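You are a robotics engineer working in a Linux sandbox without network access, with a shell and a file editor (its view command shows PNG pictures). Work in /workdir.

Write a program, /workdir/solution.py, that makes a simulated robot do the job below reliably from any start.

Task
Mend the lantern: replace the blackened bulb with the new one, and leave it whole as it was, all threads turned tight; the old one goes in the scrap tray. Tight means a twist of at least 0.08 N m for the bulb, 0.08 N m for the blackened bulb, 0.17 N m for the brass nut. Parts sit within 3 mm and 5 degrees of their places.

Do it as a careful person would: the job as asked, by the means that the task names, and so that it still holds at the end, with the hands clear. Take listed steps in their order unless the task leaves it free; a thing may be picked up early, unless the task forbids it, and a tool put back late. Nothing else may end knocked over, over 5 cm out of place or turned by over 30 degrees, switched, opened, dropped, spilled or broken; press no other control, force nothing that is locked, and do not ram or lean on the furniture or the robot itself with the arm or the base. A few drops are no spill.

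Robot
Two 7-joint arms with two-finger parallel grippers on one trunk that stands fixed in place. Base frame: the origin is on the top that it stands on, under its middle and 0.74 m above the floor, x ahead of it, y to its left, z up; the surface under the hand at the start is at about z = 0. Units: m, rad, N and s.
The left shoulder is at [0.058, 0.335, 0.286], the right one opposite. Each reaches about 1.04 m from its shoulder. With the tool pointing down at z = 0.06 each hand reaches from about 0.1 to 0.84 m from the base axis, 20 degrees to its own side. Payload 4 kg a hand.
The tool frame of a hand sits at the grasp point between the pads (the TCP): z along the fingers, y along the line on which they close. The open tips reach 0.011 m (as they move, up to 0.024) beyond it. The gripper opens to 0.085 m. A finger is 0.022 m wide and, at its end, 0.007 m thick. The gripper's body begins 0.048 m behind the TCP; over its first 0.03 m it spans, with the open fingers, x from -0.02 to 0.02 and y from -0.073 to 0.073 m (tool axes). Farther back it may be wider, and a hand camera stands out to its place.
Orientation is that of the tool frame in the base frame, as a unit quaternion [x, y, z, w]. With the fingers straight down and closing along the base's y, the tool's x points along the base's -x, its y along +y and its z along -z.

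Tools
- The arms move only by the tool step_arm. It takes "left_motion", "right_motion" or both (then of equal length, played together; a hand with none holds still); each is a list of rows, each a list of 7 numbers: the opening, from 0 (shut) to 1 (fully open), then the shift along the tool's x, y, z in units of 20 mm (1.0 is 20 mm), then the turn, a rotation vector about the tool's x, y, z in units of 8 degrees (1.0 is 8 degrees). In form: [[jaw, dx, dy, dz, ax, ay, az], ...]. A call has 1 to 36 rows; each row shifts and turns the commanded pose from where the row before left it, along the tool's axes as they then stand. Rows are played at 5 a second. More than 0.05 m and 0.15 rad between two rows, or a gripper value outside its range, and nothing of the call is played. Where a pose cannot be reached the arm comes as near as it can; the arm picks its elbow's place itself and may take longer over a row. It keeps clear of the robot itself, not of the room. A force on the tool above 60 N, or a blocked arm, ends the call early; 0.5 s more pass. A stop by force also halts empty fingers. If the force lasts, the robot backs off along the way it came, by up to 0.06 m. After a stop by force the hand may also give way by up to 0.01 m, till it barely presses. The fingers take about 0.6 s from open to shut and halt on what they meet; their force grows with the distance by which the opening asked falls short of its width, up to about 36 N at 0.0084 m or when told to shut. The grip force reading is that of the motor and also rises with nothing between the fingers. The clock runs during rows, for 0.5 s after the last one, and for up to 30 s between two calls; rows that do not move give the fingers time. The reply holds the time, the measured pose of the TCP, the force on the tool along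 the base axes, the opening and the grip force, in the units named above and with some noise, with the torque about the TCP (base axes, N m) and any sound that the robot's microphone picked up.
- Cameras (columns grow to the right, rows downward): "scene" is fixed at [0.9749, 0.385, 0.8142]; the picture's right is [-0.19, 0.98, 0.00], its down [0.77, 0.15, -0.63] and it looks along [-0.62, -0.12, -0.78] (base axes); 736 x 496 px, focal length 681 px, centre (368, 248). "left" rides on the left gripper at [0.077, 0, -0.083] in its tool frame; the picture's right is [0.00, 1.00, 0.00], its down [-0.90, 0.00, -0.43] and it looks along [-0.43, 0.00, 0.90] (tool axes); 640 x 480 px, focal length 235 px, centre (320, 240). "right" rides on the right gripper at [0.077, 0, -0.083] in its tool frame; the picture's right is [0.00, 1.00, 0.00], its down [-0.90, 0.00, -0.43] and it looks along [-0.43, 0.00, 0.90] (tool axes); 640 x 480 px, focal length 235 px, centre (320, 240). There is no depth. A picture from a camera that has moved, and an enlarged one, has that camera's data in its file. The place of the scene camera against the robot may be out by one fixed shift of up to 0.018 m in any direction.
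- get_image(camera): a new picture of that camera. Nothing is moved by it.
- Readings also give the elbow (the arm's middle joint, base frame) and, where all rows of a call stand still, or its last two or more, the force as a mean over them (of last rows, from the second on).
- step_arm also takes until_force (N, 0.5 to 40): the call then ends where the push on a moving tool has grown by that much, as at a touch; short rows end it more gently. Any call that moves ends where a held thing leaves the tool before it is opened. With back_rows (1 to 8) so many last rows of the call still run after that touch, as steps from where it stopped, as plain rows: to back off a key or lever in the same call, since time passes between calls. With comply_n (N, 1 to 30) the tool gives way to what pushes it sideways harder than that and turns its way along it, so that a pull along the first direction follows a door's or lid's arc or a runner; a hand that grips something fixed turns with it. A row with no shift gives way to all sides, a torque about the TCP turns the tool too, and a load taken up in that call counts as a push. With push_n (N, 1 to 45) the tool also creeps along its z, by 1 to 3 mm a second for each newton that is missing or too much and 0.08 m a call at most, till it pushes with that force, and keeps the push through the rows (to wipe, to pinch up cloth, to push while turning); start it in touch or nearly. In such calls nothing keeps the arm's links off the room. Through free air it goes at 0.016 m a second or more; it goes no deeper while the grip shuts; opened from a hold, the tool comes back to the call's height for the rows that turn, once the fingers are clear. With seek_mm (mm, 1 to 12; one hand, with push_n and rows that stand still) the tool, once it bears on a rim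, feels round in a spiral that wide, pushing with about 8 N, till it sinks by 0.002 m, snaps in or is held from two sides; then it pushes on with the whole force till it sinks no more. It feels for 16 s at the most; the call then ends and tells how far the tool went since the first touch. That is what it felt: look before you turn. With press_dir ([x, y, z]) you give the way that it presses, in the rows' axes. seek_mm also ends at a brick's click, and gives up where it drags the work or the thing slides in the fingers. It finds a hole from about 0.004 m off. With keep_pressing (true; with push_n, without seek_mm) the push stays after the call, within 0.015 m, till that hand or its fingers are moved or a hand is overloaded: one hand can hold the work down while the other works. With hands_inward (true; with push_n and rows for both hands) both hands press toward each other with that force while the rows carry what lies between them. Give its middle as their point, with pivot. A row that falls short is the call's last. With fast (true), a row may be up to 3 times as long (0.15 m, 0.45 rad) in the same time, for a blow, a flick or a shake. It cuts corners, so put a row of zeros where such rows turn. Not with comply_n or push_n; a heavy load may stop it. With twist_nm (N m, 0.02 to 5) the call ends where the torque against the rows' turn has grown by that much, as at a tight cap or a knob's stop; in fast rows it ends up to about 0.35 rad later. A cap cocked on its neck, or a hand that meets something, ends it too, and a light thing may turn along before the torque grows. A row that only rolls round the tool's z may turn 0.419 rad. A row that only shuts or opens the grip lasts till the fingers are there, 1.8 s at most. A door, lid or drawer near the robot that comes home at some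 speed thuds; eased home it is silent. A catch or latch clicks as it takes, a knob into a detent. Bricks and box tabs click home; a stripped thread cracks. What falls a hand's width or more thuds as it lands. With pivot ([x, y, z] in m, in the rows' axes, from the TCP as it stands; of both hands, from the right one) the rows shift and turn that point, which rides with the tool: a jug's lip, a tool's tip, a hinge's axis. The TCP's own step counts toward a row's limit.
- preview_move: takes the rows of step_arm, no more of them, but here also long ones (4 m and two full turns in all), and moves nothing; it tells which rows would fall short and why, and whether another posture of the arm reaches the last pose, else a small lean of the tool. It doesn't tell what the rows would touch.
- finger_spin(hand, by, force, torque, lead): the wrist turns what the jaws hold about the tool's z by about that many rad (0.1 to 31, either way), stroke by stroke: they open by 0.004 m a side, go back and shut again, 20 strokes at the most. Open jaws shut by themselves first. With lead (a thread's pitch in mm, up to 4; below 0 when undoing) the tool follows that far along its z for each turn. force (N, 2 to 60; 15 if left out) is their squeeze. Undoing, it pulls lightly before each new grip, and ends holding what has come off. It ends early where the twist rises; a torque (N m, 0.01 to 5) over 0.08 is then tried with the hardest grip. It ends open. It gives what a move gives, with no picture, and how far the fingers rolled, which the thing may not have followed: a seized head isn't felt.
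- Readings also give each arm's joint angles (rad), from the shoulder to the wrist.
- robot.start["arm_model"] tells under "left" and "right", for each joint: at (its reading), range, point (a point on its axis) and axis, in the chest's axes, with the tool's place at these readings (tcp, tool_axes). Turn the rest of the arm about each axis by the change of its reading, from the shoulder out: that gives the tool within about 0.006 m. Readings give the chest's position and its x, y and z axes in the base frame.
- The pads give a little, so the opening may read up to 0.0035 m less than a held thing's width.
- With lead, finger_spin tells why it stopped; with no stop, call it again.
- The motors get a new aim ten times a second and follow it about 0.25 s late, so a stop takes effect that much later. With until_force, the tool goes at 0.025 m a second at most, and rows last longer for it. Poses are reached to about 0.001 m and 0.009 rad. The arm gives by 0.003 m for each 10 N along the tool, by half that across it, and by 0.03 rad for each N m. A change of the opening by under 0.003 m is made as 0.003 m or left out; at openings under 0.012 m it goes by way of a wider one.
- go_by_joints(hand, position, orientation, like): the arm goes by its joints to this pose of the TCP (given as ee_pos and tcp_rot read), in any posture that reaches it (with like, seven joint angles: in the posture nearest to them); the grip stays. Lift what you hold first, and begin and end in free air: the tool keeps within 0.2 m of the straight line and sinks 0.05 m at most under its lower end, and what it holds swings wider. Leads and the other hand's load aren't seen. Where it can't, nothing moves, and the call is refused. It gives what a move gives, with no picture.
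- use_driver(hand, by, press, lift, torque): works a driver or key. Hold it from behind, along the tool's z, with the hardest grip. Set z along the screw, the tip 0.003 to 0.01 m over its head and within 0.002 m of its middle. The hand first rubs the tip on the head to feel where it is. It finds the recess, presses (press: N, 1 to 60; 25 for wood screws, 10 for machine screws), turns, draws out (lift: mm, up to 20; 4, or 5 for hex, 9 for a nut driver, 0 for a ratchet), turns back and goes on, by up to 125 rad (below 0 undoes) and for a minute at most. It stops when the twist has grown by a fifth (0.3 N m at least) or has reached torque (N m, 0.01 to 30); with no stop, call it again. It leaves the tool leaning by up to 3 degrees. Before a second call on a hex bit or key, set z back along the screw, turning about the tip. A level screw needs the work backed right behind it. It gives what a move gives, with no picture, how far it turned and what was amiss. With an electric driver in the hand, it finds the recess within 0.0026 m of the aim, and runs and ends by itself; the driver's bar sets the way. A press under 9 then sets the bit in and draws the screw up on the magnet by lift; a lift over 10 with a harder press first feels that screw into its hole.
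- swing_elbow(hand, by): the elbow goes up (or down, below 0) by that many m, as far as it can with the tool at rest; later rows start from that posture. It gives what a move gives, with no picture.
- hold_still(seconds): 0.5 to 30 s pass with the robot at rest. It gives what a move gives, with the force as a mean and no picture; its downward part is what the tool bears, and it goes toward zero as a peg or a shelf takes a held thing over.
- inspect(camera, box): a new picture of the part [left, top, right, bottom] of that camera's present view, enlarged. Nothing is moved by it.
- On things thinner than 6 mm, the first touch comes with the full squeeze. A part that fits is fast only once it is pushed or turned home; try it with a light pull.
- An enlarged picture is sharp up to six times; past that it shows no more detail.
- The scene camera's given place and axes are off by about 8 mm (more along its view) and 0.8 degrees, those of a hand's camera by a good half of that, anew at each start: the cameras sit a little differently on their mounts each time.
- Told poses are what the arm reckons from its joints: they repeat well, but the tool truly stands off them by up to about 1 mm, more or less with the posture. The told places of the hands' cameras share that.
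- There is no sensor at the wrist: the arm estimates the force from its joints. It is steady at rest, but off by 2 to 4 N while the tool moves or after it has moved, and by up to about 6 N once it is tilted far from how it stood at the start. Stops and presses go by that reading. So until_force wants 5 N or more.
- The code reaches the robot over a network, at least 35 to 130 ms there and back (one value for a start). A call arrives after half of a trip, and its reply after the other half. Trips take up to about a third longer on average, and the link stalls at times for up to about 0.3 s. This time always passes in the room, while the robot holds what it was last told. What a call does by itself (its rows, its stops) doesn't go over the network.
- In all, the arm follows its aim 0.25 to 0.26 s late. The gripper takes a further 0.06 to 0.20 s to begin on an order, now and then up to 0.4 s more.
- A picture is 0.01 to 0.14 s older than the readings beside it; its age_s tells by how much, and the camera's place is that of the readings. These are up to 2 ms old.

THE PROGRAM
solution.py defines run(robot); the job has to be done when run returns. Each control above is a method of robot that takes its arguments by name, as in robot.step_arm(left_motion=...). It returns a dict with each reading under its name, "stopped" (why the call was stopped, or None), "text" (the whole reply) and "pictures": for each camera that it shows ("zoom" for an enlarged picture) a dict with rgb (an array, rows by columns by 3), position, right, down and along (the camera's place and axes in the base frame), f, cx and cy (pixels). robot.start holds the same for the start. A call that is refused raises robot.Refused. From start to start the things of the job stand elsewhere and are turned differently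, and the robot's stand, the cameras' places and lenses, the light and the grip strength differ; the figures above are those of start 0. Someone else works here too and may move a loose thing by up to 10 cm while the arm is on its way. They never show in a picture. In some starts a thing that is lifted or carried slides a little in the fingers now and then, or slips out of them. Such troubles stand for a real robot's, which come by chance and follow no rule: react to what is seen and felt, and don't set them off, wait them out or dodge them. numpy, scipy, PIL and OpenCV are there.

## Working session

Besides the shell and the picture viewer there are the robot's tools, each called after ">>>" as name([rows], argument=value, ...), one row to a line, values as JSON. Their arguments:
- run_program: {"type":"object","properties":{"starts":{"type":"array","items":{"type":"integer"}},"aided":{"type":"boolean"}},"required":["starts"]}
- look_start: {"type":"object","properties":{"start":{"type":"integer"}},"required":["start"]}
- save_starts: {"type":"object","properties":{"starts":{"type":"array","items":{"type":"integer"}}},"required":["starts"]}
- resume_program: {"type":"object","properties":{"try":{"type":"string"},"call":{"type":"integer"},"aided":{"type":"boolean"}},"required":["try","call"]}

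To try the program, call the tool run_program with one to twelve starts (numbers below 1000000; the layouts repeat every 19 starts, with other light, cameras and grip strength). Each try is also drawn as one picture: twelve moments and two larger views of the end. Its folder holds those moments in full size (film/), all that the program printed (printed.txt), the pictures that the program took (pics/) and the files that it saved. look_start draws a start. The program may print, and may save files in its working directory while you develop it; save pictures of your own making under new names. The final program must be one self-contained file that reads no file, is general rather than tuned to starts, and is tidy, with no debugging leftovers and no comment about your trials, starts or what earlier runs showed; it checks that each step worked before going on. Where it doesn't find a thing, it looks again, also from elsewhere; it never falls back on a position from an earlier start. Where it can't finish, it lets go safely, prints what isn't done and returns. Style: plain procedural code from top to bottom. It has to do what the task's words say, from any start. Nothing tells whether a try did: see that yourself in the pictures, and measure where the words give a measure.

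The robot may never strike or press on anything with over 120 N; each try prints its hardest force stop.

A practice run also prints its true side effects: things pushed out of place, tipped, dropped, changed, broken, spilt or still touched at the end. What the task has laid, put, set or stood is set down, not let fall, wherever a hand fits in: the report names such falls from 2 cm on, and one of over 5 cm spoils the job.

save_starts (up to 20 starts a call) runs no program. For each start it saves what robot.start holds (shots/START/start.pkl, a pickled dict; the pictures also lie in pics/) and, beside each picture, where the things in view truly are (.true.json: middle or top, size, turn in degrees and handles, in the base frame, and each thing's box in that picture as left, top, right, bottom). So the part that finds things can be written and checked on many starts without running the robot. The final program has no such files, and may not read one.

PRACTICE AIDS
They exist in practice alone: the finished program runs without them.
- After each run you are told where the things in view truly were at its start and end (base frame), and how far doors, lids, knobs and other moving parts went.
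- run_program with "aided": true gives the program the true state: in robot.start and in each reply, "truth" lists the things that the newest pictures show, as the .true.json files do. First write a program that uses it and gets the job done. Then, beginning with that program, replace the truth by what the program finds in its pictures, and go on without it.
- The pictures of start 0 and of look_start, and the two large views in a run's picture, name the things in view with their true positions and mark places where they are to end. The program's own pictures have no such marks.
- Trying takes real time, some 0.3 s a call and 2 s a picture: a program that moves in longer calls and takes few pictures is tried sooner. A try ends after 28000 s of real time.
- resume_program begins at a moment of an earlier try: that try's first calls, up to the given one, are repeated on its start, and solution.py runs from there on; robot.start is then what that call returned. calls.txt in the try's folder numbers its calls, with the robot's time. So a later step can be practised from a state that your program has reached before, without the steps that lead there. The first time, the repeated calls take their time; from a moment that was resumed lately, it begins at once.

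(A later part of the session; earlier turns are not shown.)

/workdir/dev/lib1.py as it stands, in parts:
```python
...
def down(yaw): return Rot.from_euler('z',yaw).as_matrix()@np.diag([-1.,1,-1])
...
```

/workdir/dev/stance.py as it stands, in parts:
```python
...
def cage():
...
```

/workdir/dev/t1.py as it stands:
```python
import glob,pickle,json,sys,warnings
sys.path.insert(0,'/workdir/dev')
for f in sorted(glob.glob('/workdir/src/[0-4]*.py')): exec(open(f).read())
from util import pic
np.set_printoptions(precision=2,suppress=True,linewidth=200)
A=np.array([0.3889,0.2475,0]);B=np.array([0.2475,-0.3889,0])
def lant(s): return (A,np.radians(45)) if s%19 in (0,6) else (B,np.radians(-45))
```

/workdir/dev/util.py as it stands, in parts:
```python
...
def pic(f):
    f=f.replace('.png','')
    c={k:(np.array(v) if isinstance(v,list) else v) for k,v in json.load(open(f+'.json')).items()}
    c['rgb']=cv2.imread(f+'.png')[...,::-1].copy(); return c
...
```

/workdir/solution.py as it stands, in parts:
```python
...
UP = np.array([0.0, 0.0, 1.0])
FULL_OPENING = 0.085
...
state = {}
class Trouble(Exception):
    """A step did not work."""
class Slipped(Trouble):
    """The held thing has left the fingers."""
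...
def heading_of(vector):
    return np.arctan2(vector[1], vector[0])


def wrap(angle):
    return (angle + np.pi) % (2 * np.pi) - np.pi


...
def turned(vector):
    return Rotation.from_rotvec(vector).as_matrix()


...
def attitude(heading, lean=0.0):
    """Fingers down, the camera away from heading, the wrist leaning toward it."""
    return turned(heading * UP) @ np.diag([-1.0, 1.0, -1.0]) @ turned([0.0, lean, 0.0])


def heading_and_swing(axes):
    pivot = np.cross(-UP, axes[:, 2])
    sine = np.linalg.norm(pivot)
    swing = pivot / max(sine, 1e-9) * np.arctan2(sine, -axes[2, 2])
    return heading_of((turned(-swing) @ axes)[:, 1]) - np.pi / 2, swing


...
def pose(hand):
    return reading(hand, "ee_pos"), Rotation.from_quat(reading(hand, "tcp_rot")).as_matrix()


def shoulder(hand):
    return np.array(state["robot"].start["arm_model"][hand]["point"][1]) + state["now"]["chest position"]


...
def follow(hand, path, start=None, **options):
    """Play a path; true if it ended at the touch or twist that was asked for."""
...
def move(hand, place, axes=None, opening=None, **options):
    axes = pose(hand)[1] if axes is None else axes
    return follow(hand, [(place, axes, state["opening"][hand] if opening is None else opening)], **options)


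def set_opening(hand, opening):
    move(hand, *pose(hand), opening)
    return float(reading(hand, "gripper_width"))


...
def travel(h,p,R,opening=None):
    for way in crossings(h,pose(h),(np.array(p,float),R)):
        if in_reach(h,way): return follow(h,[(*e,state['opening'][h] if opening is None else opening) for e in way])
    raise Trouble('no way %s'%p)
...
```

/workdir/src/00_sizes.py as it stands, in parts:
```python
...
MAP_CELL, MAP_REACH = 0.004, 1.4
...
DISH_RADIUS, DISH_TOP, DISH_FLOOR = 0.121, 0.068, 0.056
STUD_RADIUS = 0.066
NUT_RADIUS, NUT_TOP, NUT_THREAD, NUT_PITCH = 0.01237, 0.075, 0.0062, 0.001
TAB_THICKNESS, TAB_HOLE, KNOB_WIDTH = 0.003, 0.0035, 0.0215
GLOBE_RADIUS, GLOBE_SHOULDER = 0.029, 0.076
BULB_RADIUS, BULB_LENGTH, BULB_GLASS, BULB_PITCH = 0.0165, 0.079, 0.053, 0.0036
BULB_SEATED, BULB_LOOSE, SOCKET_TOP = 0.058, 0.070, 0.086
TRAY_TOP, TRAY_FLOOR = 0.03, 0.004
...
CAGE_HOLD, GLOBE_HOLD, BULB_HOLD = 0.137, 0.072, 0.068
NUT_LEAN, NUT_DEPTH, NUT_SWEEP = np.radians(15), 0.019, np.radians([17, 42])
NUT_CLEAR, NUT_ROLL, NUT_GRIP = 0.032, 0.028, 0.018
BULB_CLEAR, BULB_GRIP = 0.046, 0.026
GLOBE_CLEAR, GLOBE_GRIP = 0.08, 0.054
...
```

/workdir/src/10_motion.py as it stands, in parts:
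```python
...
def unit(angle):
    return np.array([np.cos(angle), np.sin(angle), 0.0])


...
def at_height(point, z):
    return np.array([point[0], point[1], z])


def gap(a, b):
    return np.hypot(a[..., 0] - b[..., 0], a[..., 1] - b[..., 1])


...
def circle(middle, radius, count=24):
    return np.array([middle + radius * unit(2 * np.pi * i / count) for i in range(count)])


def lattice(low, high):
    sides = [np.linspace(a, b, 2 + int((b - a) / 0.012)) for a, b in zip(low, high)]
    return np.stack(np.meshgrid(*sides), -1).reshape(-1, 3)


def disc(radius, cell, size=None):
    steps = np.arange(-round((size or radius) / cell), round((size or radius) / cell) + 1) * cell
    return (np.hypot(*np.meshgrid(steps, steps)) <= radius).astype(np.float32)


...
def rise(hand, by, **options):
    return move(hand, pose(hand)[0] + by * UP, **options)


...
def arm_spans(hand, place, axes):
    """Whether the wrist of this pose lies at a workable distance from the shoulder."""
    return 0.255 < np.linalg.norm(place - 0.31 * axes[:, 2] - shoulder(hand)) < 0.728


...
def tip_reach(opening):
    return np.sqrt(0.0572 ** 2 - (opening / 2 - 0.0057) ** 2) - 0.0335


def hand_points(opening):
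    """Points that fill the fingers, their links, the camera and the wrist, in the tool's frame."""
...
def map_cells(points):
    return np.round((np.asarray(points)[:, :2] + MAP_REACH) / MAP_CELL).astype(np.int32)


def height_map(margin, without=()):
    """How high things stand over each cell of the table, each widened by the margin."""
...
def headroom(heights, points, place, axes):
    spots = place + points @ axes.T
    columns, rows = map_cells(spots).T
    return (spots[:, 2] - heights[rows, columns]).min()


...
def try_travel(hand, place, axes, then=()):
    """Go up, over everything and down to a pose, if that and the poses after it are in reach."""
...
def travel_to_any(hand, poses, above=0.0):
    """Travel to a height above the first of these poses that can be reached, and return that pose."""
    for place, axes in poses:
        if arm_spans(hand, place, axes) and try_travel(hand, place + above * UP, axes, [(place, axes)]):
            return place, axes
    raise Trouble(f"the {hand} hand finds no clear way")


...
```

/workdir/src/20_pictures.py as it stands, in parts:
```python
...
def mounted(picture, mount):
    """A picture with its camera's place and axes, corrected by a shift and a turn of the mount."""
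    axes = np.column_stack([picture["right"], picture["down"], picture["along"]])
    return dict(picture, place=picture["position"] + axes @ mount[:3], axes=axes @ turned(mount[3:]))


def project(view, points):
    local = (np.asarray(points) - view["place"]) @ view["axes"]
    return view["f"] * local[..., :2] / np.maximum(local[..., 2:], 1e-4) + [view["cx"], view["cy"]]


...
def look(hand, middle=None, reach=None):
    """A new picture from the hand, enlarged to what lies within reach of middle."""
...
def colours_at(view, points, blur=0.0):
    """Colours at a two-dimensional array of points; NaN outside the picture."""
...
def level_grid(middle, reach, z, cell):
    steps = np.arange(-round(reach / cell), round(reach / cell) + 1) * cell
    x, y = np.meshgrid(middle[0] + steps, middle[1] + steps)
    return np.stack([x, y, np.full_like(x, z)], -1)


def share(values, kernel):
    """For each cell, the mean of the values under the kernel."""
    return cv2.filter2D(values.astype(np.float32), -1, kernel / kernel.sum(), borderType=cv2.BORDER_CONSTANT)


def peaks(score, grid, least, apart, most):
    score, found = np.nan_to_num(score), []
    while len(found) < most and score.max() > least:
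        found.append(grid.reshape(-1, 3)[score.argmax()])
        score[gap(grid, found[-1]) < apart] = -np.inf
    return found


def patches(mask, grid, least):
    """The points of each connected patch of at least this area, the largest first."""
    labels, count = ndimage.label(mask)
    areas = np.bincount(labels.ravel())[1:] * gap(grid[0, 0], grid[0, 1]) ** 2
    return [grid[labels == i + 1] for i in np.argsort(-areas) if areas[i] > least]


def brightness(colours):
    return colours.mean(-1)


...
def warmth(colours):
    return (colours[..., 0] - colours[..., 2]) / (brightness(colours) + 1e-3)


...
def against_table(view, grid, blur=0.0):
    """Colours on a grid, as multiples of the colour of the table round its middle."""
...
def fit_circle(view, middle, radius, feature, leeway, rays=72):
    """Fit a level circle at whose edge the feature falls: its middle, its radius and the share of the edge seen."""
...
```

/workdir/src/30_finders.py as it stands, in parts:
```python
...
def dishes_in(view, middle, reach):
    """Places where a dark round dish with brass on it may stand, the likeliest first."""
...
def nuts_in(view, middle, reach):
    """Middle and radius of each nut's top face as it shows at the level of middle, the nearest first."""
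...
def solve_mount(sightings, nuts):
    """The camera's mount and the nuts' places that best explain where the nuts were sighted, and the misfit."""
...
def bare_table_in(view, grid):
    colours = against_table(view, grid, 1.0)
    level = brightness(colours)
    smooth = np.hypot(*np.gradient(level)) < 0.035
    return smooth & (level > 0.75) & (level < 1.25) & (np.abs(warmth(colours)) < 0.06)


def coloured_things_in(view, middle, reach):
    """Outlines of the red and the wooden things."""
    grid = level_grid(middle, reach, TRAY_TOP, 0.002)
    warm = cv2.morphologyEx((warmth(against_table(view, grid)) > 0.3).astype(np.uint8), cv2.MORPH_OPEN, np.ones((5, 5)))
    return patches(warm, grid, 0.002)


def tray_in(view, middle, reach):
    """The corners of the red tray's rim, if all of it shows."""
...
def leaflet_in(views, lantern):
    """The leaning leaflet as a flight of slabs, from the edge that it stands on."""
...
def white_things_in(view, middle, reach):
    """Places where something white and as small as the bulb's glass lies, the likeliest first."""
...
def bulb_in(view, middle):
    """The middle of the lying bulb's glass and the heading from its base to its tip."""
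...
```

View /tmp/m.png

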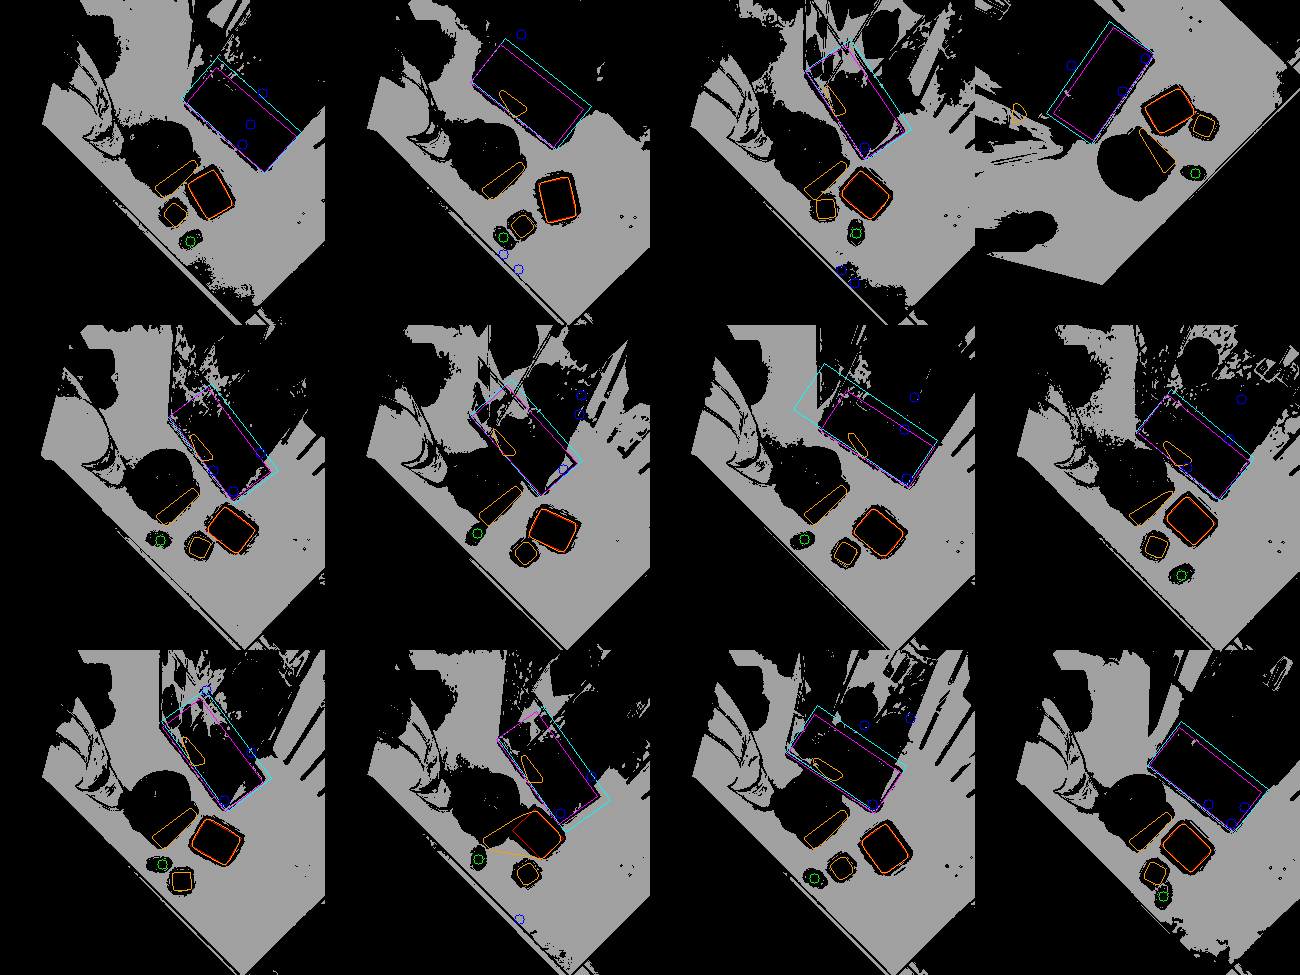

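```bash
cd /workdir; python3 - <<'E'
p='src/30_finders.py'; s=open(p).read()
s=s.replace("""    return smooth & (level > 0.75) & (level < 1.25) & (np.abs(warmth(colours)) < 0.06)
""","""    return smooth & (level > 0.75) & (level < 1.4) & (np.abs(warmth(colours)) < 0.06) & (gap(grid, view["place"]) < 0.42)
""")
s=s.rstrip('\n')+'''


def cage_in(view, middle, reach):
    """The middle of the cage's foot, at the level of middle, and the heading of its tabs."""
    cell = 0.0015
    grid = level_grid(middle, reach + 0.095, middle[2], cell)
    dark = brightness(against_table(view, grid)) < 0.6
    local = level_grid(np.zeros(3), 0.095, 0.0, cell)
    ring = share(dark, disc(0.044, cell, 0.095) - disc(0.037, cell, 0.095))
    best, found = 0.95, None
    for heading in np.radians(np.arange(0, 180, 4)):
        along, across = np.abs(local @ unit(heading)), np.abs(local @ unit(heading + np.pi / 2))
        tabs = (along > 0.045) & (along < 0.077) & (across < 0.009)
        beside = (along > 0.056) & (along < 0.09) & (across < 0.026) & ((across > 0.014) | (along > 0.082))
        score = (0.5 * ring + share(dark, 1.0 * tabs) - share(dark, 1.0 * beside)) * (gap(grid, middle) < reach)
        if score.max() > best:
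            best, found = score.max(), (grid.reshape(-1, 3)[score.argmax()], heading)
    return found


def tab_holes_in(view, middle, heading):
    """The holes of both tabs, seen against the table; their known distance gives their height."""
    holes = []
    for guess in (middle + side * STUD_RADIUS * unit(heading) for side in (1, -1)):
        grid = level_grid(guess, 0.009, middle[2], 0.0002)
        level = np.nan_to_num(brightness(colours_at(view, grid, 1.0)))
        near = level[gap(grid, guess) < 0.006]
        light = level > (np.percentile(near, 25) + np.percentile(near, 93)) / 2
        spots = [patch.mean(0) for patch in patches(light, grid, 0.000012) if np.ptp(patch, axis=0).max() < 2.6 * TAB_HOLE]
        if not spots:
            return None
        holes.append(min(spots, key=lambda spot: gap(spot, guess)))
    return [view["place"] + (hole - view["place"]) * 2 * STUD_RADIUS / gap(*holes) for hole in holes]


def globes_in(view, middle, reach):
    """Middles of faint round outlines as wide as the globe, at the level of middle, the likeliest first."""
    cell = 0.001
    grid = level_grid(middle, reach + 0.035, middle[2], cell)
    level = ndimage.gaussian_filter(np.nan_to_num(brightness(against_table(view, grid, 1.0)), nan=1.0), 0.8)
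    slopes = np.gradient(level)
    rim = disc(GLOBE_RADIUS + 0.001, cell) - disc(GLOBE_RADIUS - 0.001, cell, GLOBE_RADIUS + 0.001)
    outward = (np.indices(rim.shape) - len(rim) // 2) * cell / GLOBE_RADIUS
    score = sum(cv2.filter2D(slope / np.maximum(np.hypot(*slopes), 0.008), -1, way * rim / rim.sum())
                for slope, way in zip(slopes, outward))
    return peaks(score * (gap(grid, middle) < reach), grid, 0.25, 0.03, 3)


'''
open(p,'w').write(s)
E
cat > /tmp/t2.py <<'E'
exec(open('/workdir/dev/t1.py').read())
import time
np.set_printoptions(precision=4)
for n in ('171_left','172_zoom'):
    v=mounted(pic('/workdir/runs/007_start0/pics/'+n),np.zeros(6)); print(v['place'])
    g=globes_in(v,at_height(v['place'],0.076),0.12); print(g,[fit_circle(v,x,GLOBE_RADIUS,lambda c:-brightness(c),0.003) for x in g])
for n in ('154_left','155_zoom'):
    v=mounted(pic('/workdir/runs/007_start0/pics/'+n),np.zeros(6)); print(v['place']); t=time.time()
    c=cage_in(v,at_height(v['place'],0.0015),0.12); print(c,c and tab_holes_in(v,*c),time.time()-t)
E
python3 /tmp/t2.py; grep -n "glass globe\|wire cage" runs/007_start0/printed.txt | tail -4 | cut -c1-300; sed -n 150,172p runs/007_start0/log.txt | cut -c1-60 >/dev/null
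```

```text
[0.7111 0.4571 0.3324]
[array([0.6591, 0.4081, 0.076 ]), array([0.6641, 0.5331, 0.076 ]), array([0.5991, 0.4491, 0.076 ])] [(array([0.659 , 0.4072, 0.076 ]), np.float64(0.028311235672876685), np.float64(0.6805555555555556)), (array([0.6641, 0.5344, 0.076 ]), np.float64(0.028056902963197836), np.float64(0.4861111111111111)), (array([0.5983, 0.4525, 0.076 ]), np.float64(0.02703123103762475), np.float64(0.4444444444444444))]
[0.7111 0.4571 0.3322]
[array([0.6591, 0.4071, 0.076 ]), array([0.6091, 0.4581, 0.076 ]), array([0.6201, 0.3791, 0.076 ])] [(array([0.659 , 0.4072, 0.076 ]), np.float64(0.028486226340966547), np.float64(0.8055555555555556)), (array([0.6092, 0.4608, 0.076 ]), np.float64(0.029003249999709362), np.float64(0.20833333333333334)), (array([0.618 , 0.3794, 0.076 ]), np.float64(0.028495335240259604), np.float64(0.3055555555555556))]
[0.684  0.2031 0.3324]
(array([0.6315, 0.1536, 0.0015]), np.float64(0.767944870877505)) [array([ 0.6764,  0.2009, -0.0057]), array([ 0.5823,  0.1083, -0.0057])] 0.8843650817871094
[0.6841 0.2031 0.3324]
(array([0.6316, 0.1536, 0.0015]), np.float64(0.767944870877505)) [array([ 0.6753,  0.2021, -0.0058]), array([ 0.5818,  0.109 , -0.0058])] 0.7889058589935303
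```

```bash
cd /workdir; cat > src/50_common.py <<'E'
# ---------------------------------------------------------------- holding and placing

def grip(hand, opening, width, load):
    """Shut on a thing of this width; load is the room it takes up, in the tool's frame."""
    if abs(set_opening(hand, opening) - width) > 0.004:
        raise Slipped(f"the {hand} hand missed its grip")
    state["load"][hand] = [load]


def let_go(hand, opening):
    state["load"][hand] = []
    set_opening(hand, opening)


def close_in(hand, place, axes):
    """Bring the open fingers down round a thing."""
    move(hand, at_height(place, pose(hand)[0][2]), axes)
    if move(hand, place, axes, until_force=8):
        rise(hand, 0.03)
        raise Slipped(f"the {hand} hand came down on something")


def feel_down(hand, depth):
    """Sink gently till something is touched; the tool's height there."""
    if not rise(hand, -depth, longest=0.002, until_force=6):
        raise Slipped(f"the {hand} hand felt nothing under it")
    return pose(hand)[0][2]


def lower_into(hand, place, axes, rim, spacing):
    """Lower the held thing into its seat at this pose; while it lands on the rim, try round about."""
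    def land(offset):
        over = max([place[2] + 0.004] + [min(landings)] * bool(landings)) + rim + 0.003
        rise(hand, over - pose(hand)[0][2], longest=0.008)
        for _ in range(2):
            move(hand, at_height(place + offset, over), axes)
        return feel_down(hand, over - place[2] + 0.012)

    offsets = [np.zeros(3), *circle(np.zeros(3), spacing, 6), *circle(np.zeros(3), 2 * spacing, 12)]
    landings = []
    for offset in offsets:
        landings.append(land(offset))
        if min(landings) < place[2] + 0.45 * rim or np.ptp(landings) > 0.6 * rim:
            if landings[-1] < min(landings) + 0.3 * rim or land(offsets[np.argmin(landings)]) < min(landings) + 0.3 * rim:
                return
    raise Trouble("it does not go into its seat")


def roomy(poses, opening, without=(), margins=(0.02, 0.01, 0.004)):
    """Those poses at which the hand touches nothing, the ones with most room first."""
    poses, points = list(poses), hand_points(opening)
    for margin in margins:
        heights = height_map(margin, without)
        clear = [headroom(heights, points, *each) > 0.002 for each in poses]
        yield from (each for each, ok in zip(poses, clear) if ok)
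        poses = [each for each, ok in zip(poses, clear) if not ok]


def headings_near(hand, count=12):
    """Headings all round, those nearest to the hand's own first."""
    turns = sorted((wrap(2 * np.pi * i / count) for i in range(count)), key=abs)
    return [heading_and_swing(pose(hand)[1])[0] + turn for turn in turns]


def look_from_above(hand, middle, z, reach=None):
    """Look with the camera as nearly straight over middle as the arm gets, and the tool at the height z."""
    poses = [(at_height(middle, z) + 0.077 * unit(heading), attitude(heading)) for heading in headings_near(hand)]
    poses += [(within_reach(hand, at_height(middle, z)), attitude(heading)) for heading in headings_near(hand, 4)]
    travel_to_any(hand, roomy(poses, state["opening"][hand], [hand], [0.012]))
    return look(hand, None if reach is None else middle, reach)


def within_reach(hand, place):
    """The nearest place at the same height that the hand reaches with its fingers down."""
    away, up = at_height(place - shoulder(hand), 0.0), place[2] + 0.31 - shoulder(hand)[2]
    distance = np.linalg.norm(away)
    return place + away * (np.clip(distance, 0.19, np.sqrt(0.71 ** 2 - up ** 2)) / distance - 1)


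def parking_poses(hand, radius, hold, opening):
    """Poses that stand the held thing on bare table, out of the way of the work."""
    grid, bare = state["table"]
    columns, rows = map_cells(grid.reshape(-1, 3)).T
    free = bare & (height_map(0.008, [hand])[rows, columns] == 0).reshape(bare.shape)
    room, away = ndimage.distance_transform_edt(free) * MAP_CELL - radius, gap(grid, shoulder(hand))
    score = 1 + 5 * np.minimum(room, 0.035) + np.minimum(gap(grid, state["lantern"]), 0.28) - 0.5 * away
    for spot in state["spots"].values():
        score += np.minimum(gap(grid, spot), 0.2)
    spots = peaks(score * (room > 0) * (away > 0.3) * (away < 0.67), grid, 0, 0.04, 8)
    return roomy([(at_height(spot, hold), attitude(heading)) for spot in spots for heading in headings_near(hand, 4)],
                 opening, [hand], [0.012])


def rest(hand):
    """Park a hand where it leaves the lantern to the other one."""
    if hand == state["main"]:
        place = at_height(shoulder(hand) + 0.55 * unit(state["outward"]), 0.34)
        heading = state["outward"] + np.radians(135)
    else:
        bearing = heading_of(state["robot"].start[f"{hand}_ee_pos"] - shoulder(hand))
        place, heading = at_height(shoulder(hand) + 0.32 * unit(bearing), 0.38), bearing + np.pi
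    travel_to_any(hand, [(place, attitude(each)) for each in (heading, *headings_near(hand, 4))])
    state["things"][hand] = [(circle(place, 0.09), 1.0)]


def take_turn(hand):
    """Make this hand the one that works at the lantern."""
    if state["working"] != hand:
        rest(state["working"])
        state["working"] = hand


def lantern_stands(*slabs):
    state["things"]["lantern"] = [(circle(state["lantern"], radius), top) for radius, top in slabs]


# ---------------------------------------------------------------- getting to know the table

def find_lantern():
    """Choose the hand that does most of the work and bring it over the lantern."""
    for hand in ("left", "right"):
        rise(hand, max(0.0, 0.36 - pose(hand)[0][2]))
        state["things"][hand + " stand"] = [(circle(shoulder(hand), 0.052), 0.36)]
    for _ in range(2):
        scene = mounted(command("get_image", camera="scene")["pictures"]["scene"], np.zeros(6))
        for guess in dishes_in(scene, np.array([0.3, 0.0, 0.0]), 0.8):
            hand, other = sorted(("left", "right"), key=lambda each: gap(shoulder(each), guess))
            state.update(main=hand, working=hand, helper=other)
            rest(other)
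            for turn in np.radians([150, 90, 210, 270]):
                axes = attitude(heading_of(guess - shoulder(hand)) + turn)
                if not try_travel(hand, within_reach(hand, at_height(guess, 0.35)), axes):
                    continue
                guess = (dishes_in(look(hand), guess, 0.35) or [guess])[0]
                middle = at_height(guess, NUT_TOP)
                tops = [top for top, _ in nuts_in(look(hand, middle, 0.12), middle, 0.1)]
                if len(tops) == 2 and abs(gap(*tops) - 2 * STUD_RADIUS) < 0.012:
                    return note_lantern(tops)
    raise Trouble("the lantern is not to be seen")


def note_lantern(tops):
    state["tops"] = sorted(tops, key=np.linalg.norm)
    state["lantern"] = at_height(np.mean(tops, axis=0), 0.0)
    state["outward"] = heading_of(state["tops"][1] - state["tops"][0])
    state["things"]["dish"] = [(circle(state["lantern"], DISH_RADIUS + 0.001), DISH_TOP),
                               (circle(state["lantern"], 0.088), NUT_TOP)]
    lantern_stands((0.045, 0.15), (0.03, 0.165), (0.013, 0.184))


def calibrate(hand):
    """Sight both nuts from several sides and heights to learn how the hand's camera sits."""
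    middle, sightings = at_height(state["lantern"], NUT_TOP), []
    for z, turn in ((0.34, 90), (0.225, 90), (0.225, 180), (0.225, 270), (0.34, 270)):
        if try_travel(hand, within_reach(hand, at_height(middle, z)), attitude(state["outward"] + np.radians(turn))):
            view = look(hand, middle, 0.1)
            for index, top in enumerate(state["tops"]):
                sightings += [(view, index, project(view, seen)) for seen, _ in nuts_in(view, top, 0.025)[:1]]
    if len(sightings) >= 6:
        state["mount"][hand], tops, misfit = solve_mount(sightings, state["tops"])
        if misfit < 0.0006:
            return tops
    raise Trouble(f"the {hand} camera does not see the nuts well enough")


def survey():
    """Map the bare table and what stands on it."""
    hand, lantern, outward = state["main"], state["lantern"], state["outward"]
    views = []
    for out, turn in ((0.0, 270), (0.0, 90), (0.33, 90)):
        if try_travel(hand, within_reach(hand, at_height(lantern + out * unit(outward), 0.35)), attitude(outward + np.radians(turn))):
            views.append(look(hand))
    grid = level_grid(lantern, 0.7, 0.0, MAP_CELL)
    bare = np.any([bare_table_in(view, grid) for view in views], axis=0)
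    labels, _ = ndimage.label(~bare)
    state["table"] = grid, bare | (np.bincount(labels.ravel())[labels] * MAP_CELL ** 2 < 0.0004)
    state["things"]["leaflet"] = leaflet_in(views, lantern)
    note_coloured_things(views[-1])
    trays = [tray for tray in (tray_in(view, lantern, 0.6) for view in views) if tray is not None]
    whites = [spot for view in views[::-1] for spot in white_things_in(view, lantern, 0.55) if on_open_table(spot)]
    if not trays or not whites:
        raise Trouble("the tray or the new bulb is not to be seen")
    state["tray"] = trays[-1]
    note_spot("bulb", whites[0], 0.05, 2 * BULB_RADIUS)


def note_coloured_things(view):
    state["things"]["coloured"] = [(patch, TRAY_TOP) for patch in coloured_things_in(view, state["lantern"], 0.55)]


def note_spot(name, spot, radius, top):
    state["spots"][name] = at_height(spot, 0.0)
    state["things"][name] = [(circle(spot, radius), top)]


def on_open_table(spot):
    """Whether there is table about this spot, and neither the leaflet nor an arm's stand on it."""
    grid, bare = state["table"]
    column, row = map_cells([spot])[0]
    return bare[gap(grid, spot) < 0.07].mean() > 0.1 and height_map(0.01, ["dish", "coloured", *state["spots"]])[row, column] == 0


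def prepare():
    find_lantern()
    note_lantern(calibrate(state["main"]))
    survey()
    state["nuts"] = [plan_nut(top) for top in state["tops"]]


E
cat > src/60_nuts.py <<'E'
# ---------------------------------------------------------------- the nuts

def stance(top, heading):
    """The leaning pose whose fingertips hold the nut with this top, beside the cage."""
    axes = attitude(heading, NUT_LEAN)
    return top - 0.005 * UP - NUT_DEPTH * axes[:, 2], axes


def plan_nut(top):
    """The hand that turns a nut, the headings it sweeps between, and where the nut waits on the dish."""
    outward = heading_of(top - state["lantern"])
    for hand in (state["main"], state["helper"]):
        bearing = heading_of(top - shoulder(hand))
        for side in sorted((1, -1), key=lambda each: np.cos(outward + each * NUT_SWEEP.mean() - bearing)):
            near, far = outward + side * NUT_SWEEP
            if all(arm_spans(hand, *stance(top, heading)) for heading in (near, far)):
                waiting = at_height(state["lantern"] + 0.074 * unit(outward + side * np.radians(38)), NUT_TOP - TAB_THICKNESS)
                return dict(hand=hand, stud=top, near=near, far=far, waiting=waiting, radius=NUT_RADIUS, height=0.0)
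    raise Trouble("a nut is out of reach")


def see_nut(nut, guess, reach=0.01):
    """The nut's top as the hand sees it near a guess; its size in the picture gives its distance."""
    for _ in range(2):
        view = look(nut["hand"], guess, reach + 0.018)
        for top, radius in nuts_in(view, guess, reach):
            return view["place"] + (top - view["place"]) * nut["radius"] / radius, top, radius
    raise Slipped("a nut is not where it should be")


def on_stud(nut):
    return nut["stud"] + nut["height"] * UP


def measure_nut(nut):
    """How far the nut stands over its tight place."""
    move(nut["hand"], *stance(on_stud(nut), nut["far"]), NUT_CLEAR)
    top = see_nut(nut, on_stud(nut))[0]
    if gap(top, nut["stud"]) > 0.003:
        raise Slipped("a nut is off its stud")
    nut["height"] = float(np.clip(top[2] - NUT_TOP, 0, NUT_THREAD))
    return top[2] - NUT_TOP


def stroke_nut(nut, way, count, **options):
    """Turn the nut by gripping, sweeping and going back open; way is 1 to undo it and -1 to do it up."""
    hand, headings = nut["hand"], np.linspace(*sorted((nut["near"], nut["far"]))[::way], 4)
    sweep = [stance(on_stud(nut), heading) for heading in headings]
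    stroke = [(*each, NUT_GRIP) for each in sweep] + [(*each, NUT_CLEAR) for each in sweep[::-1]]
    for first in range(0, count, 4):
        move(hand, *sweep[0], NUT_CLEAR)
        follow(hand, stroke * min(4, count - first), start=sweep[0])


def roll_nut(nut, way, count):
    """Spin the loose nut by drawing one pad along it and the other one back, a sixth of a turn at most each time."""
    hand, (place, axes) = nut["hand"], stance(on_stud(nut), nut["near"])
    out, aside = unit(nut["near"]), 0.0034 * way * unit(nut["near"] + np.pi / 2)
    corners = [(0.009, -1), (0.003, -1), (-0.003, -1), (-0.003, 1), (0.003, 1), (0.009, 1)]
    loop, home = [(place + a * out + b * aside, axes, NUT_ROLL) for a, b in corners], place + 0.009 * out
    move(hand, place, axes, NUT_CLEAR)
    for first in range(0, count, 5):
        move(hand, home, axes, NUT_ROLL)
        follow(hand, loop * min(5, count - first) + [(home, axes, NUT_ROLL)], start=(home, axes))
    move(hand, place, axes, NUT_CLEAR)


def grip_nut(nut):
    grip(nut["hand"], NUT_GRIP, 2 * NUT_RADIUS, lattice((-0.013, -0.013, 0.012), (0.013, 0.013, 0.032)))


def comes_off(nut):
    """Pull lightly at the nut; it stays in the fingers if it follows."""
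    hand = nut["hand"]
    move(hand, *stance(on_stud(nut), nut["far"]), NUT_CLEAR)
    grip_nut(nut)
    start = pose(hand)[0][2]
    if not rise(hand, 0.006, longest=0.0015, until_force=8) and pose(hand)[0][2] > start + 0.004:
        return True
    let_go(hand, NUT_CLEAR)
    return False


def take_off_nut(nut):
    hand = nut["hand"]
    take_turn(hand)
    if not state["mount"][hand].any():
        nut["stud"] = min(calibrate(hand), key=lambda top: gap(top, nut["stud"]))
    set_opening(hand, NUT_CLEAR)
    travel(hand, *stance(nut["stud"], nut["far"]), above=0.03)
    close_in(hand, *stance(see_nut(nut, nut["stud"])[1], nut["far"]))
    _, nut["stud"], nut["radius"] = see_nut(nut, nut["stud"])
    stroke_nut(nut, 1, 4)
    for _ in range(4):
        if measure_nut(nut) > NUT_THREAD - 0.002:
            break
        roll_nut(nut, 1, int(5.5 * (NUT_THREAD - 0.001 - nut["height"]) / NUT_PITCH))
    for _ in range(12):
        stroke_nut(nut, 1, int(np.clip(15 * (NUT_THREAD - measure_nut(nut)) / NUT_PITCH, 4, 24)))
        if comes_off(nut):
            break
    else:
        raise Trouble("a nut does not come off")
    rise(hand, 0.016)
    place, axes = stance(nut["waiting"], nut["near"])
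    move(hand, at_height(place, pose(hand)[0][2]), axes)
    move(hand, place + 0.012 * UP, axes)
    feel_down(hand, 0.02)
    let_go(hand, NUT_CLEAR)
    rise(hand, 0.03)
    nut["waiting"] = see_nut(nut, nut["waiting"], 0.02)[1]


def start_nut(nut):
    """Fetch the nut from the dish and set it on its stud."""
    hand = nut["hand"]
    let_go(hand, NUT_CLEAR)
    travel(hand, *stance(nut["waiting"], nut["near"]), above=0.03)
    nut["waiting"] = see_nut(nut, nut["waiting"], 0.02)[1]
    close_in(hand, *stance(nut["waiting"], nut["near"]))
    grip_nut(nut)
    rise(hand, 0.03)
    nut["height"] = NUT_THREAD
    place, axes = stance(on_stud(nut), nut["far"])
    move(hand, at_height(place, pose(hand)[0][2]), axes)
    held = see_nut(nut, on_stud(nut) + pose(hand)[0] - place)[0] - pose(hand)[0]
    lower_into(hand, on_stud(nut) - held, axes, 0.003, 0.0009)
    let_go(hand, NUT_CLEAR)


def tighten_nut(nut):
    """Stroke on until the twist has risen in three strokes running."""
    hand, (first, last) = nut["hand"], sorted((nut["near"], nut["far"]), reverse=True)
    firm = 0
    for _ in range(40):
        move(hand, *stance(on_stud(nut), first), NUT_CLEAR)
        set_opening(hand, NUT_GRIP - 0.004)
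        sweep = [(*stance(on_stud(nut), heading), NUT_GRIP - 0.004) for heading in np.linspace(first, last, 7)[1:]]
        firm = firm + 1 if follow(hand, sweep, twist_nm=0.3) else 0
        set_opening(hand, NUT_CLEAR)
        if firm == 3:
            return
    raise Trouble("a nut does not get tight")


def put_on_nut(nut):
    hand = nut["hand"]
    take_turn(hand)
    start_nut(nut)
    for _ in range(4):
        stroke_nut(nut, -1, 12)
        if measure_nut(nut) < NUT_THREAD - 0.001:
            break
    else:
        raise Trouble("a nut does not take its thread")
    for _ in range(5):
        roll_nut(nut, -1, int(8 * nut["height"] / NUT_PITCH) + 2)
        if measure_nut(nut) < 0.0005:
            break
    tighten_nut(nut)
    if measure_nut(nut) > 0.001:
        raise Trouble("a nut jams above its seat")
    rise(hand, 0.04)


E
cat > src/70_parts.py <<'E'
# ---------------------------------------------------------------- the cage and the globe

def grip_cage(hand):
    grip(hand, 0.012, KNOB_WIDTH, lattice((-0.045, -0.078, 0.02), (0.045, 0.078, CAGE_HOLD)))


def grip_globe(hand):
    grip(hand, GLOBE_GRIP, 2 * GLOBE_RADIUS, lattice((-0.027, -0.027, 0.0), (0.027, 0.027, GLOBE_HOLD)))


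def park(hand, name, radius, hold, top, opening):
    place, _ = travel_to_any(hand, parking_poses(hand, radius + 0.008, hold, opening), above=0.02)
    feel_down(hand, 0.035)
    let_go(hand, opening)
    rise(hand, top + 0.04 - hold)
    note_spot(name, place, radius, top)


def take_off_cage():
    hand = state["main"]
    take_turn(hand)
    set_opening(hand, 0.04)
    place, axes = at_height(state["lantern"], DISH_FLOOR + CAGE_HOLD), attitude(state["outward"] + np.pi / 2)
    travel(hand, place, axes, above=0.025)
    close_in(hand, place, axes)
    grip_cage(hand)
    if rise(hand, 0.018, longest=0.003, until_force=15):
        raise Trouble("the cage sticks")
    rise(hand, 0.094, longest=0.015)
    lantern_stands((GLOBE_RADIUS, 0.15))
    park(hand, "cage", 0.08, CAGE_HOLD, 0.128, 0.04)
    state["cage heading"] = heading_and_swing(pose(hand)[1])[0]


def take_off_globe():
    hand = state["main"]
    set_opening(hand, GLOBE_CLEAR)
    place = at_height(state["lantern"], DISH_FLOOR + GLOBE_HOLD)
    close_in(hand, *travel_to_any(hand, [(place, attitude(heading)) for heading in headings_near(hand, 4)], above=0.05))
    grip_globe(hand)
    if rise(hand, 0.012, longest=0.003, until_force=15):
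        raise Trouble("the globe sticks")
    rise(hand, 0.088, longest=0.015)
    lantern_stands((0.021, BULB_SEATED + BULB_LENGTH))
    park(hand, "globe", GLOBE_RADIUS + 0.02, GLOBE_HOLD, 0.094, GLOBE_CLEAR)


def find_globe(hand):
    """The middle of the standing globe, measured from straight above."""
    spot = at_height(state["spots"]["globe"], GLOBE_SHOULDER)
    for reach in (0.04, 0.13, 0.04, 0.04, 0.2, 0.04, 0.04):
        view = look_from_above(hand, spot, 0.16 if reach < 0.1 else 0.24, reach + 0.04)
        fits = [fit_circle(view, guess, GLOBE_RADIUS, lambda colours: -brightness(colours), 0.003)
                for guess in globes_in(view, spot, reach)]
        for middle, radius, seen in sorted(fits, key=lambda fit: -fit[2])[:1]:
            if seen > 0.5 and abs(radius - GLOBE_RADIUS) < 0.0015:
                moved, spot = gap(middle, spot), middle
                note_spot("globe", spot, GLOBE_RADIUS, 0.094)
                if moved < 0.008 and reach < 0.1:
                    return spot
    raise Trouble("the globe is not to be seen")


def put_back_globe():
    hand = state["main"]
    let_go(hand, GLOBE_CLEAR)
    place = at_height(find_globe(hand), GLOBE_HOLD)
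    poses = roomy([(place, attitude(heading)) for heading in headings_near(hand)], GLOBE_CLEAR, [hand, "globe"])
    close_in(hand, *travel_to_any(hand, poses, above=0.05))
    grip_globe(hand)
    del state["things"]["globe"]
    place = at_height(state["lantern"], DISH_FLOOR + GLOBE_HOLD)
    place, axes = travel_to_any(hand, [(place, attitude(heading)) for heading in headings_near(hand, 4)], above=0.1)
    if move(hand, place + 0.018 * UP, axes, until_force=8):
        raise Trouble("the globe catches on the bulb")
    lower_into(hand, place, axes, 0.006, 0.002)
    let_go(hand, GLOBE_CLEAR)
    rise(hand, 0.06)
    lantern_stands((GLOBE_RADIUS, 0.15))


def find_cage(hand):
    """The middle of the standing cage and the heading from which the fingers close along its tabs."""
    spot, heading = at_height(state["spots"]["cage"], TAB_THICKNESS / 2), state["cage heading"]
    for reach in (0.02, 0.13, 0.02, 0.02, 0.2, 0.02, 0.02):
        place = within_reach(hand, at_height(spot, 0.175 if reach < 0.1 else 0.28))
        travel_to_any(hand, [(place, attitude(heading + turn)) for turn in (0, np.pi)])
        view = look(hand, spot, reach + 0.085)
        found = cage_in(view, spot, reach)
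        if found:
            holes = tab_holes_in(view, *found)
            spot, tabs = (at_height(np.mean(holes, axis=0), spot[2]), heading_of(holes[1] - holes[0])) if holes else found
            heading += wrap(2 * (tabs + np.pi / 2 - heading)) / 2
            note_spot("cage", spot, 0.08, 0.128)
            if holes and reach < 0.1:
                return spot, heading
    raise Trouble("the cage is not to be seen")


def cage_in_hand(hand):
    """Where the middle of the held cage's foot is in the tool's frame, and how its tabs are turned there."""
    place, axes = pose(hand)
    guess = place + (CAGE_HOLD - TAB_THICKNESS / 2) * axes[:, 2]
    view = look(hand, guess, 0.095)
    found = cage_in(view, guess, 0.015)
    holes = found and tab_holes_in(view, *found)
    if not holes:
        raise Slipped("the cage does not hang as it should")
    twist = wrap(2 * (heading_of(holes[1] - holes[0]) - heading_of(axes[:, 1]))) / 2
    return axes.T @ (np.mean(holes, axis=0) - place), twist


def put_back_cage():
    hand = state["main"]
    let_go(hand, 0.04)
    spot, heading = find_cage(hand)
    close_in(hand, *travel_to_any(hand, [(at_height(spot, CAGE_HOLD), attitude(heading + turn)) for turn in (0, np.pi)], above=0.03))
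    grip_cage(hand)
    del state["things"]["cage"]
    rise(hand, 0.02)
    foot, twist = cage_in_hand(hand)
    seat = at_height(state["lantern"], DISH_FLOOR + TAB_THICKNESS / 2)
    attitudes = [attitude(state["outward"] + turn - twist) for turn in (np.pi / 2, -np.pi / 2)]
    place, axes = travel_to_any(hand, [(seat - axes @ foot, axes) for axes in attitudes], above=0.113)
    if move(hand, place + 0.024 * UP, axes, until_force=8):
        raise Trouble("the cage catches on the globe")
    lower_into(hand, place, axes, 0.012, 0.0014)
    let_go(hand, 0.04)
    rise(hand, 0.04)
    lantern_stands((0.045, 0.15), (0.03, 0.165), (0.013, 0.184))


# ---------------------------------------------------------------- the bulbs

def reach_round_bulb(hand, foot):
    """Bring the open fingers down round the glass of the bulb that stands in the socket."""
    set_opening(hand, BULB_CLEAR + 0.004)
    place = at_height(state["lantern"], foot + BULB_HOLD)
    close_in(hand, *travel_to_any(hand, [(place, attitude(heading)) for heading in headings_near(hand, 4)], above=0.04))


def unscrew_old_bulb():
    hand = state["main"]
    reach_round_bulb(hand, BULB_SEATED)
    for _ in range(4):
        reply = command("finger_spin", hand=hand, by=-4 * np.pi, lead=-1000 * BULB_PITCH)
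        if "still held" in reply["text"]:
            break
    else:
        raise Trouble("the blackened bulb does not come out")
    grip(hand, BULB_GRIP, 2 * BULB_RADIUS, lattice((-0.015, -0.015, 0.0), (0.015, 0.015, BULB_HOLD)))
    if rise(hand, 0.025, longest=0.004, until_force=12):
        raise Trouble("the blackened bulb sticks in the socket")
    lantern_stands((0.021, SOCKET_TOP))


def find_tray(hand):
    for z in (0.2, 0.3, 0.3):
        view = look_from_above(hand, state["tray"].mean(0), z)
        tray = tray_in(view, state["tray"].mean(0), 0.3)
        if tray is not None:
            state["tray"] = tray
            return view
    raise Trouble("the tray is not to be seen")


def scrap_old_bulb():
    """Lay the held bulb in the tray, nearly on its side."""
    hand = state["main"]
    find_tray(hand)
    corners, lean = state["tray"], np.radians(62)
    middle = at_height(corners.mean(0), TRAY_FLOOR + BULB_LENGTH / 2 * np.cos(lean) + 0.01 * np.sin(lean))
    length = heading_of(max(corners[1] - corners[0], corners[2] - corners[1], key=np.linalg.norm))
    attitudes = [attitude(length + turn, lean) for turn in np.radians([0, 180, 20, -20, 160, 200, 45, -45, 135, 225, 90, 270])]
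    poses = [(middle - (BULB_HOLD - BULB_LENGTH / 2) * axes[:, 2], axes) for axes in attitudes]
    travel_to_any(hand, roomy(poses, BULB_CLEAR, [hand, "coloured"]), above=0.02)
    feel_down(hand, 0.035)
    let_go(hand, BULB_CLEAR)
    rise(hand, 0.06)


def find_bulb(hand):
    """The middle of the lying bulb's glass, measured from straight above, and the heading of its tip."""
    spot = at_height(state["spots"]["bulb"], BULB_RADIUS)
    for reach in (0.14, 0.14, 0.3, 0.3):
        view = look_from_above(hand, spot, 0.2 if reach < 0.2 else 0.33)
        for guess in filter(on_open_table, white_things_in(view, spot, reach)):
            note_spot("bulb", guess, 0.05, 2 * BULB_RADIUS)
            for _ in range(2):
                found = bulb_in(look_from_above(hand, guess, 0.13, 0.075), guess)
                if found is None:
                    break
                if gap(found[0], guess) < 0.012:
                    return found
                guess = found[0]
    raise Trouble("the new bulb is not to be seen")


def bulb_grips(glass, heading):
    """Poses that take the lying bulb by its glass with the wrist leaning toward its tip, the handiest first."""
    points = np.vstack([hand_points(BULB_CLEAR), hand_points(2 * BULB_RADIUS)])
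    for roll in np.radians([0, 10, -10, 20, -20]):
        for lean in np.radians([-30, 45, 35, -20, -10]):
            axes = turned(roll * unit(heading)) @ attitude(heading + np.pi * (lean < 0), lean)
            place = glass - 0.003 * unit(heading) - (tip_reach(2 * BULB_RADIUS) - 0.008) * axes[:, 2]
            lift = max(0.0, 0.003 - (place + points @ axes.T)[:, 2].min()) / -axes[2, 2]
            if lift < 0.005:
                yield place - lift * axes[:, 2], axes


def pick_new_bulb(hand):
    """Take the bulb off the table; where its foot is in the tool's frame, and the way to its tip."""
    let_go(hand, BULB_CLEAR)
    glass, heading = find_bulb(hand)
    place, axes = travel_to_any(hand, roomy(bulb_grips(glass, heading), BULB_CLEAR, [hand, "bulb"]), above=0.04)
    if not white_things_in(look(hand, glass, 0.06), glass, 0.012):
        raise Slipped("the new bulb has been moved")
    close_in(hand, place, axes)
    place, axes = pose(hand)
    foot = axes.T @ (glass - (BULB_LENGTH - BULB_GLASS / 2) * unit(heading) - place) * [1, 0, 1]
    way = axes.T @ unit(heading) * [1, 0, 1]
    ball = lattice((-0.012,) * 3, (0.012,) * 3)
    grip(hand, BULB_GRIP, 2 * BULB_RADIUS, np.vstack([ball + foot + s * way for s in (0.012, 0.04, 0.067)]))
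    del state["things"]["bulb"]
    return foot, way


def stand_new_bulb():
    """Take the new bulb up, turn it upright and stand it in the socket."""
    hand = state["main"]
    foot, way = pick_new_bulb(hand)
    rise(hand, 0.04)
    seat, lean = at_height(state["lantern"], BULB_LOOSE), np.arctan2(way[0], -way[2])
    poses = [(seat - axes @ foot, axes) for axes in (attitude(heading, lean) for heading in headings_near(hand, 18))]
    place, axes = travel_to_any(hand, roomy(poses, BULB_CLEAR, [hand, "lantern"]), above=0.04)
    lower_into(hand, place, axes, SOCKET_TOP - BULB_LOOSE, 0.002)
    let_go(hand, BULB_CLEAR)
    rise(hand, 0.07)
    lantern_stands((0.025, BULB_LOOSE + BULB_LENGTH))


def screw_in_new_bulb():
    hand = state["main"]
    reach_round_bulb(hand, BULB_LOOSE)
    for _ in range(4):
        reply = command("finger_spin", hand=hand, by=4 * np.pi, lead=1000 * BULB_PITCH, torque=0.15)
        if reply["stopped"]:
            break
    else:
        raise Trouble("the new bulb does not get tight")
    let_go(hand, BULB_CLEAR + 0.004)
    rise(hand, 0.05)
    lantern_stands((0.021, BULB_SEATED + BULB_LENGTH))


E
cat > src/90_run.py <<'E'
# ---------------------------------------------------------------- the job

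def with_retries(step, *arguments):
    for _ in range(3):
        try:
            return step(*arguments)
        except Slipped as slip:
            print(f"Trying again: {slip}.")
    raise Trouble("it did not work in three tries")


def job():
    prepare()
    for nut in state["nuts"]:
        take_off_nut(nut)
    take_off_cage()
    take_off_globe()
    unscrew_old_bulb()
    scrap_old_bulb()
    with_retries(stand_new_bulb)
    screw_in_new_bulb()
    with_retries(put_back_globe)
    with_retries(put_back_cage)
    for nut in state["nuts"][::-1]:
        put_on_nut(nut)
    rest(state["working"])


def run(robot):
    hands = ("left", "right")
    state.update(robot=robot, now=dict(robot.start), things={}, spots={}, load={hand: [] for hand in hands},
                 opening={hand: FULL_OPENING for hand in hands}, mount={hand: np.zeros(6) for hand in hands})
    try:
        job()
        print("Done.")
    except (Trouble, robot.Refused) as trouble:
        print(f"Not done: {trouble}.")
E
cat > dev/devlog.py <<'E'


# ---- development log
import inspect as _inspect, pickle as _pickle, traceback as _tb
np.set_printoptions(precision=4, suppress=True, linewidth=220)
LOG = open("log.txt", "w")
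def log(*a): print(*a, file=LOG, flush=True)
def truth(name): return [t for t in state["now"].get("truth", []) if t["name"] == name and "centre" in t]
_command = command
_seen = {}
def _who(): return "<".join([f.function for f in _inspect.stack()[2:8] if f.function not in ("follow", "move", "rise", "run", "job", "<module>", "wrapped", "with_retries")][:3])
def command(control, **arguments):
    reply = _command(control, **arguments)
    state["calls"] = state.get("calls", 0) + 1
    if control in ("inspect", "get_image"):
        s = "%d pic" % state["calls"]; p, R = pose(state.get("last", "left"))
    else:
        hands = [h for h in ("left", "right") if h + "_motion" in arguments or arguments.get("hand") == h] or [state.get("last", "left")]
        h = state["last"] = hands[0]
        p, R = pose(h); y, sw = heading_and_swing(R)
        s = "%d %s %s t%.0f %s y%.0f l%.0f F%s M%.2f w%.1f/%.0f" % (state["calls"], _who()[:50], h[0], reply["clock"], " ".join("%.1f" % x for x in p * 1000), np.degrees(wrap(y)), np.degrees(np.linalg.norm(sw)), np.round(reply[h + "_force"]).astype(int), reply[h + "_moment"][2], reply[h + "_gripper_width"] * 1000, reply[h + "_finger_force"])
        ex = [l for l in reply["text"].split("\n") if not l.startswith(("left_", "right_", "chest", "clock", "left joints", "right joints"))]
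        if ex: s += " !" + "|".join(ex).replace("; the commanded pose now lies on the row's line, as far along as the tool got", "").replace("the force on the tool changed by as much as was asked", "force").replace("; the commanded pose is now the measured one", "").replace("stopped in ", "")
    count = {}
    for t in reply.get("truth", []):
        if "centre" not in t: continue
        k = t["name"].split()[-1] if t["name"] != "blackened bulb" else "old"
        if k == "nut": k += str(count.setdefault(k, 0)); count["nut"] += 1
        v = (t["centre"], t["yaw"], t["tilt"])
        if k in _seen and _seen[k] != v:
            c = np.array(t["centre"]); s += " {%s %s y%d t%d" % (k, (c * 1000).round().astype(int), t["yaw"], t["tilt"])
            if np.linalg.norm(c - p) < 0.1: s += " hand%s" % (R.T @ (c - p) * 1000).round(1)
            s += "}"
        _seen[k] = v
    log(s)
    return reply
_in_reach = in_reach
def in_reach(hand, poses):
    r = _in_reach(hand, poses); state["calls"] = state.get("calls", 0) + 1
    if not r: log("%d no reach" % state["calls"], _who(), poses[-1][0], "y%.0f" % np.degrees(heading_and_swing(poses[-1][1])[0]), "top %.3f" % max(p[0][2] for p in poses))
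    return r
def _short(x):
    if isinstance(x, (list, tuple)): return "(" + ", ".join(_short(e) for e in x) + ")"
    if isinstance(x, (float, np.floating)): return "%.5f" % x
    return str(x).replace("\n", "")
def _wrap(name):
    f = globals()[name]
    def wrapped(*a, **k):
        try: r = f(*a, **k)
        except Trouble as e:
            log("  RAISE", name, repr(e)); raise
        log("  =", name, _short(r)[:200]); return r
    globals()[name] = wrapped
def _step(name):
    f = globals()[name]
    def wrapped(*a, **k):
        log("## %s at call %d t%.0f" % (name, state.get("calls", 0), state["now"]["clock"]))
        keep = {k: v for k, v in state.items() if k not in ("robot", "now")}
        keep["start"] = {k: v for k, v in state["robot"].start.items() if k != "truth"}
        _pickle.dump(keep, open("state_%03d_%s.pkl" % (state.get("calls", 0), name), "wb"))
        try: return f(*a, **k)
        except Trouble as e:
            log("  RAISE", name, repr(e), [x.name for x in _tb.extract_tb(e.__traceback__)][-4:]); raise
    globals()[name] = wrapped
for _n in "solve_mount see_nut measure_nut comes_off find_globe find_cage cage_in_hand find_bulb pick_new_bulb plan_nut".split():
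    if _n in globals(): _wrap(_n)
for _n in "prepare take_off_nut take_off_cage take_off_globe unscrew_old_bulb scrap_old_bulb stand_new_bulb screw_in_new_bulb put_back_globe put_back_cage put_on_nut".split():
    if _n in globals(): _step(_n)
E
cat > dev/build.sh <<'E'
#!/bin/sh
cd /workdir; cat src/*.py > solution.py; [ "$1" = final ] || cat dev/devlog.py >> solution.py; python3 -m pyflakes solution.py 2>/dev/null; python3 -c "import solution"; wc -l solution.py
E
chmod +x dev/build.sh; dev/build.sh; rm -f log.txt; head -5 runs/011_start20/calls.txt
```

```text
1276 solution.py
1 2.8 s step_arm
2 3.6 s step_arm
3 3.7 s preview_move
4 6.7 s step_arm
5 6.7 s get_image
```

```bash
cd /workdir; wc -l src/*.py dev/devlog.py
```

```text
   41 src/00_sizes.py
  212 src/10_motion.py
  123 src/20_pictures.py
  166 src/30_finders.py
  209 src/50_common.py
  165 src/60_nuts.py
  255 src/70_parts.py
   37 src/90_run.py
   68 dev/devlog.py
 1276 total
```

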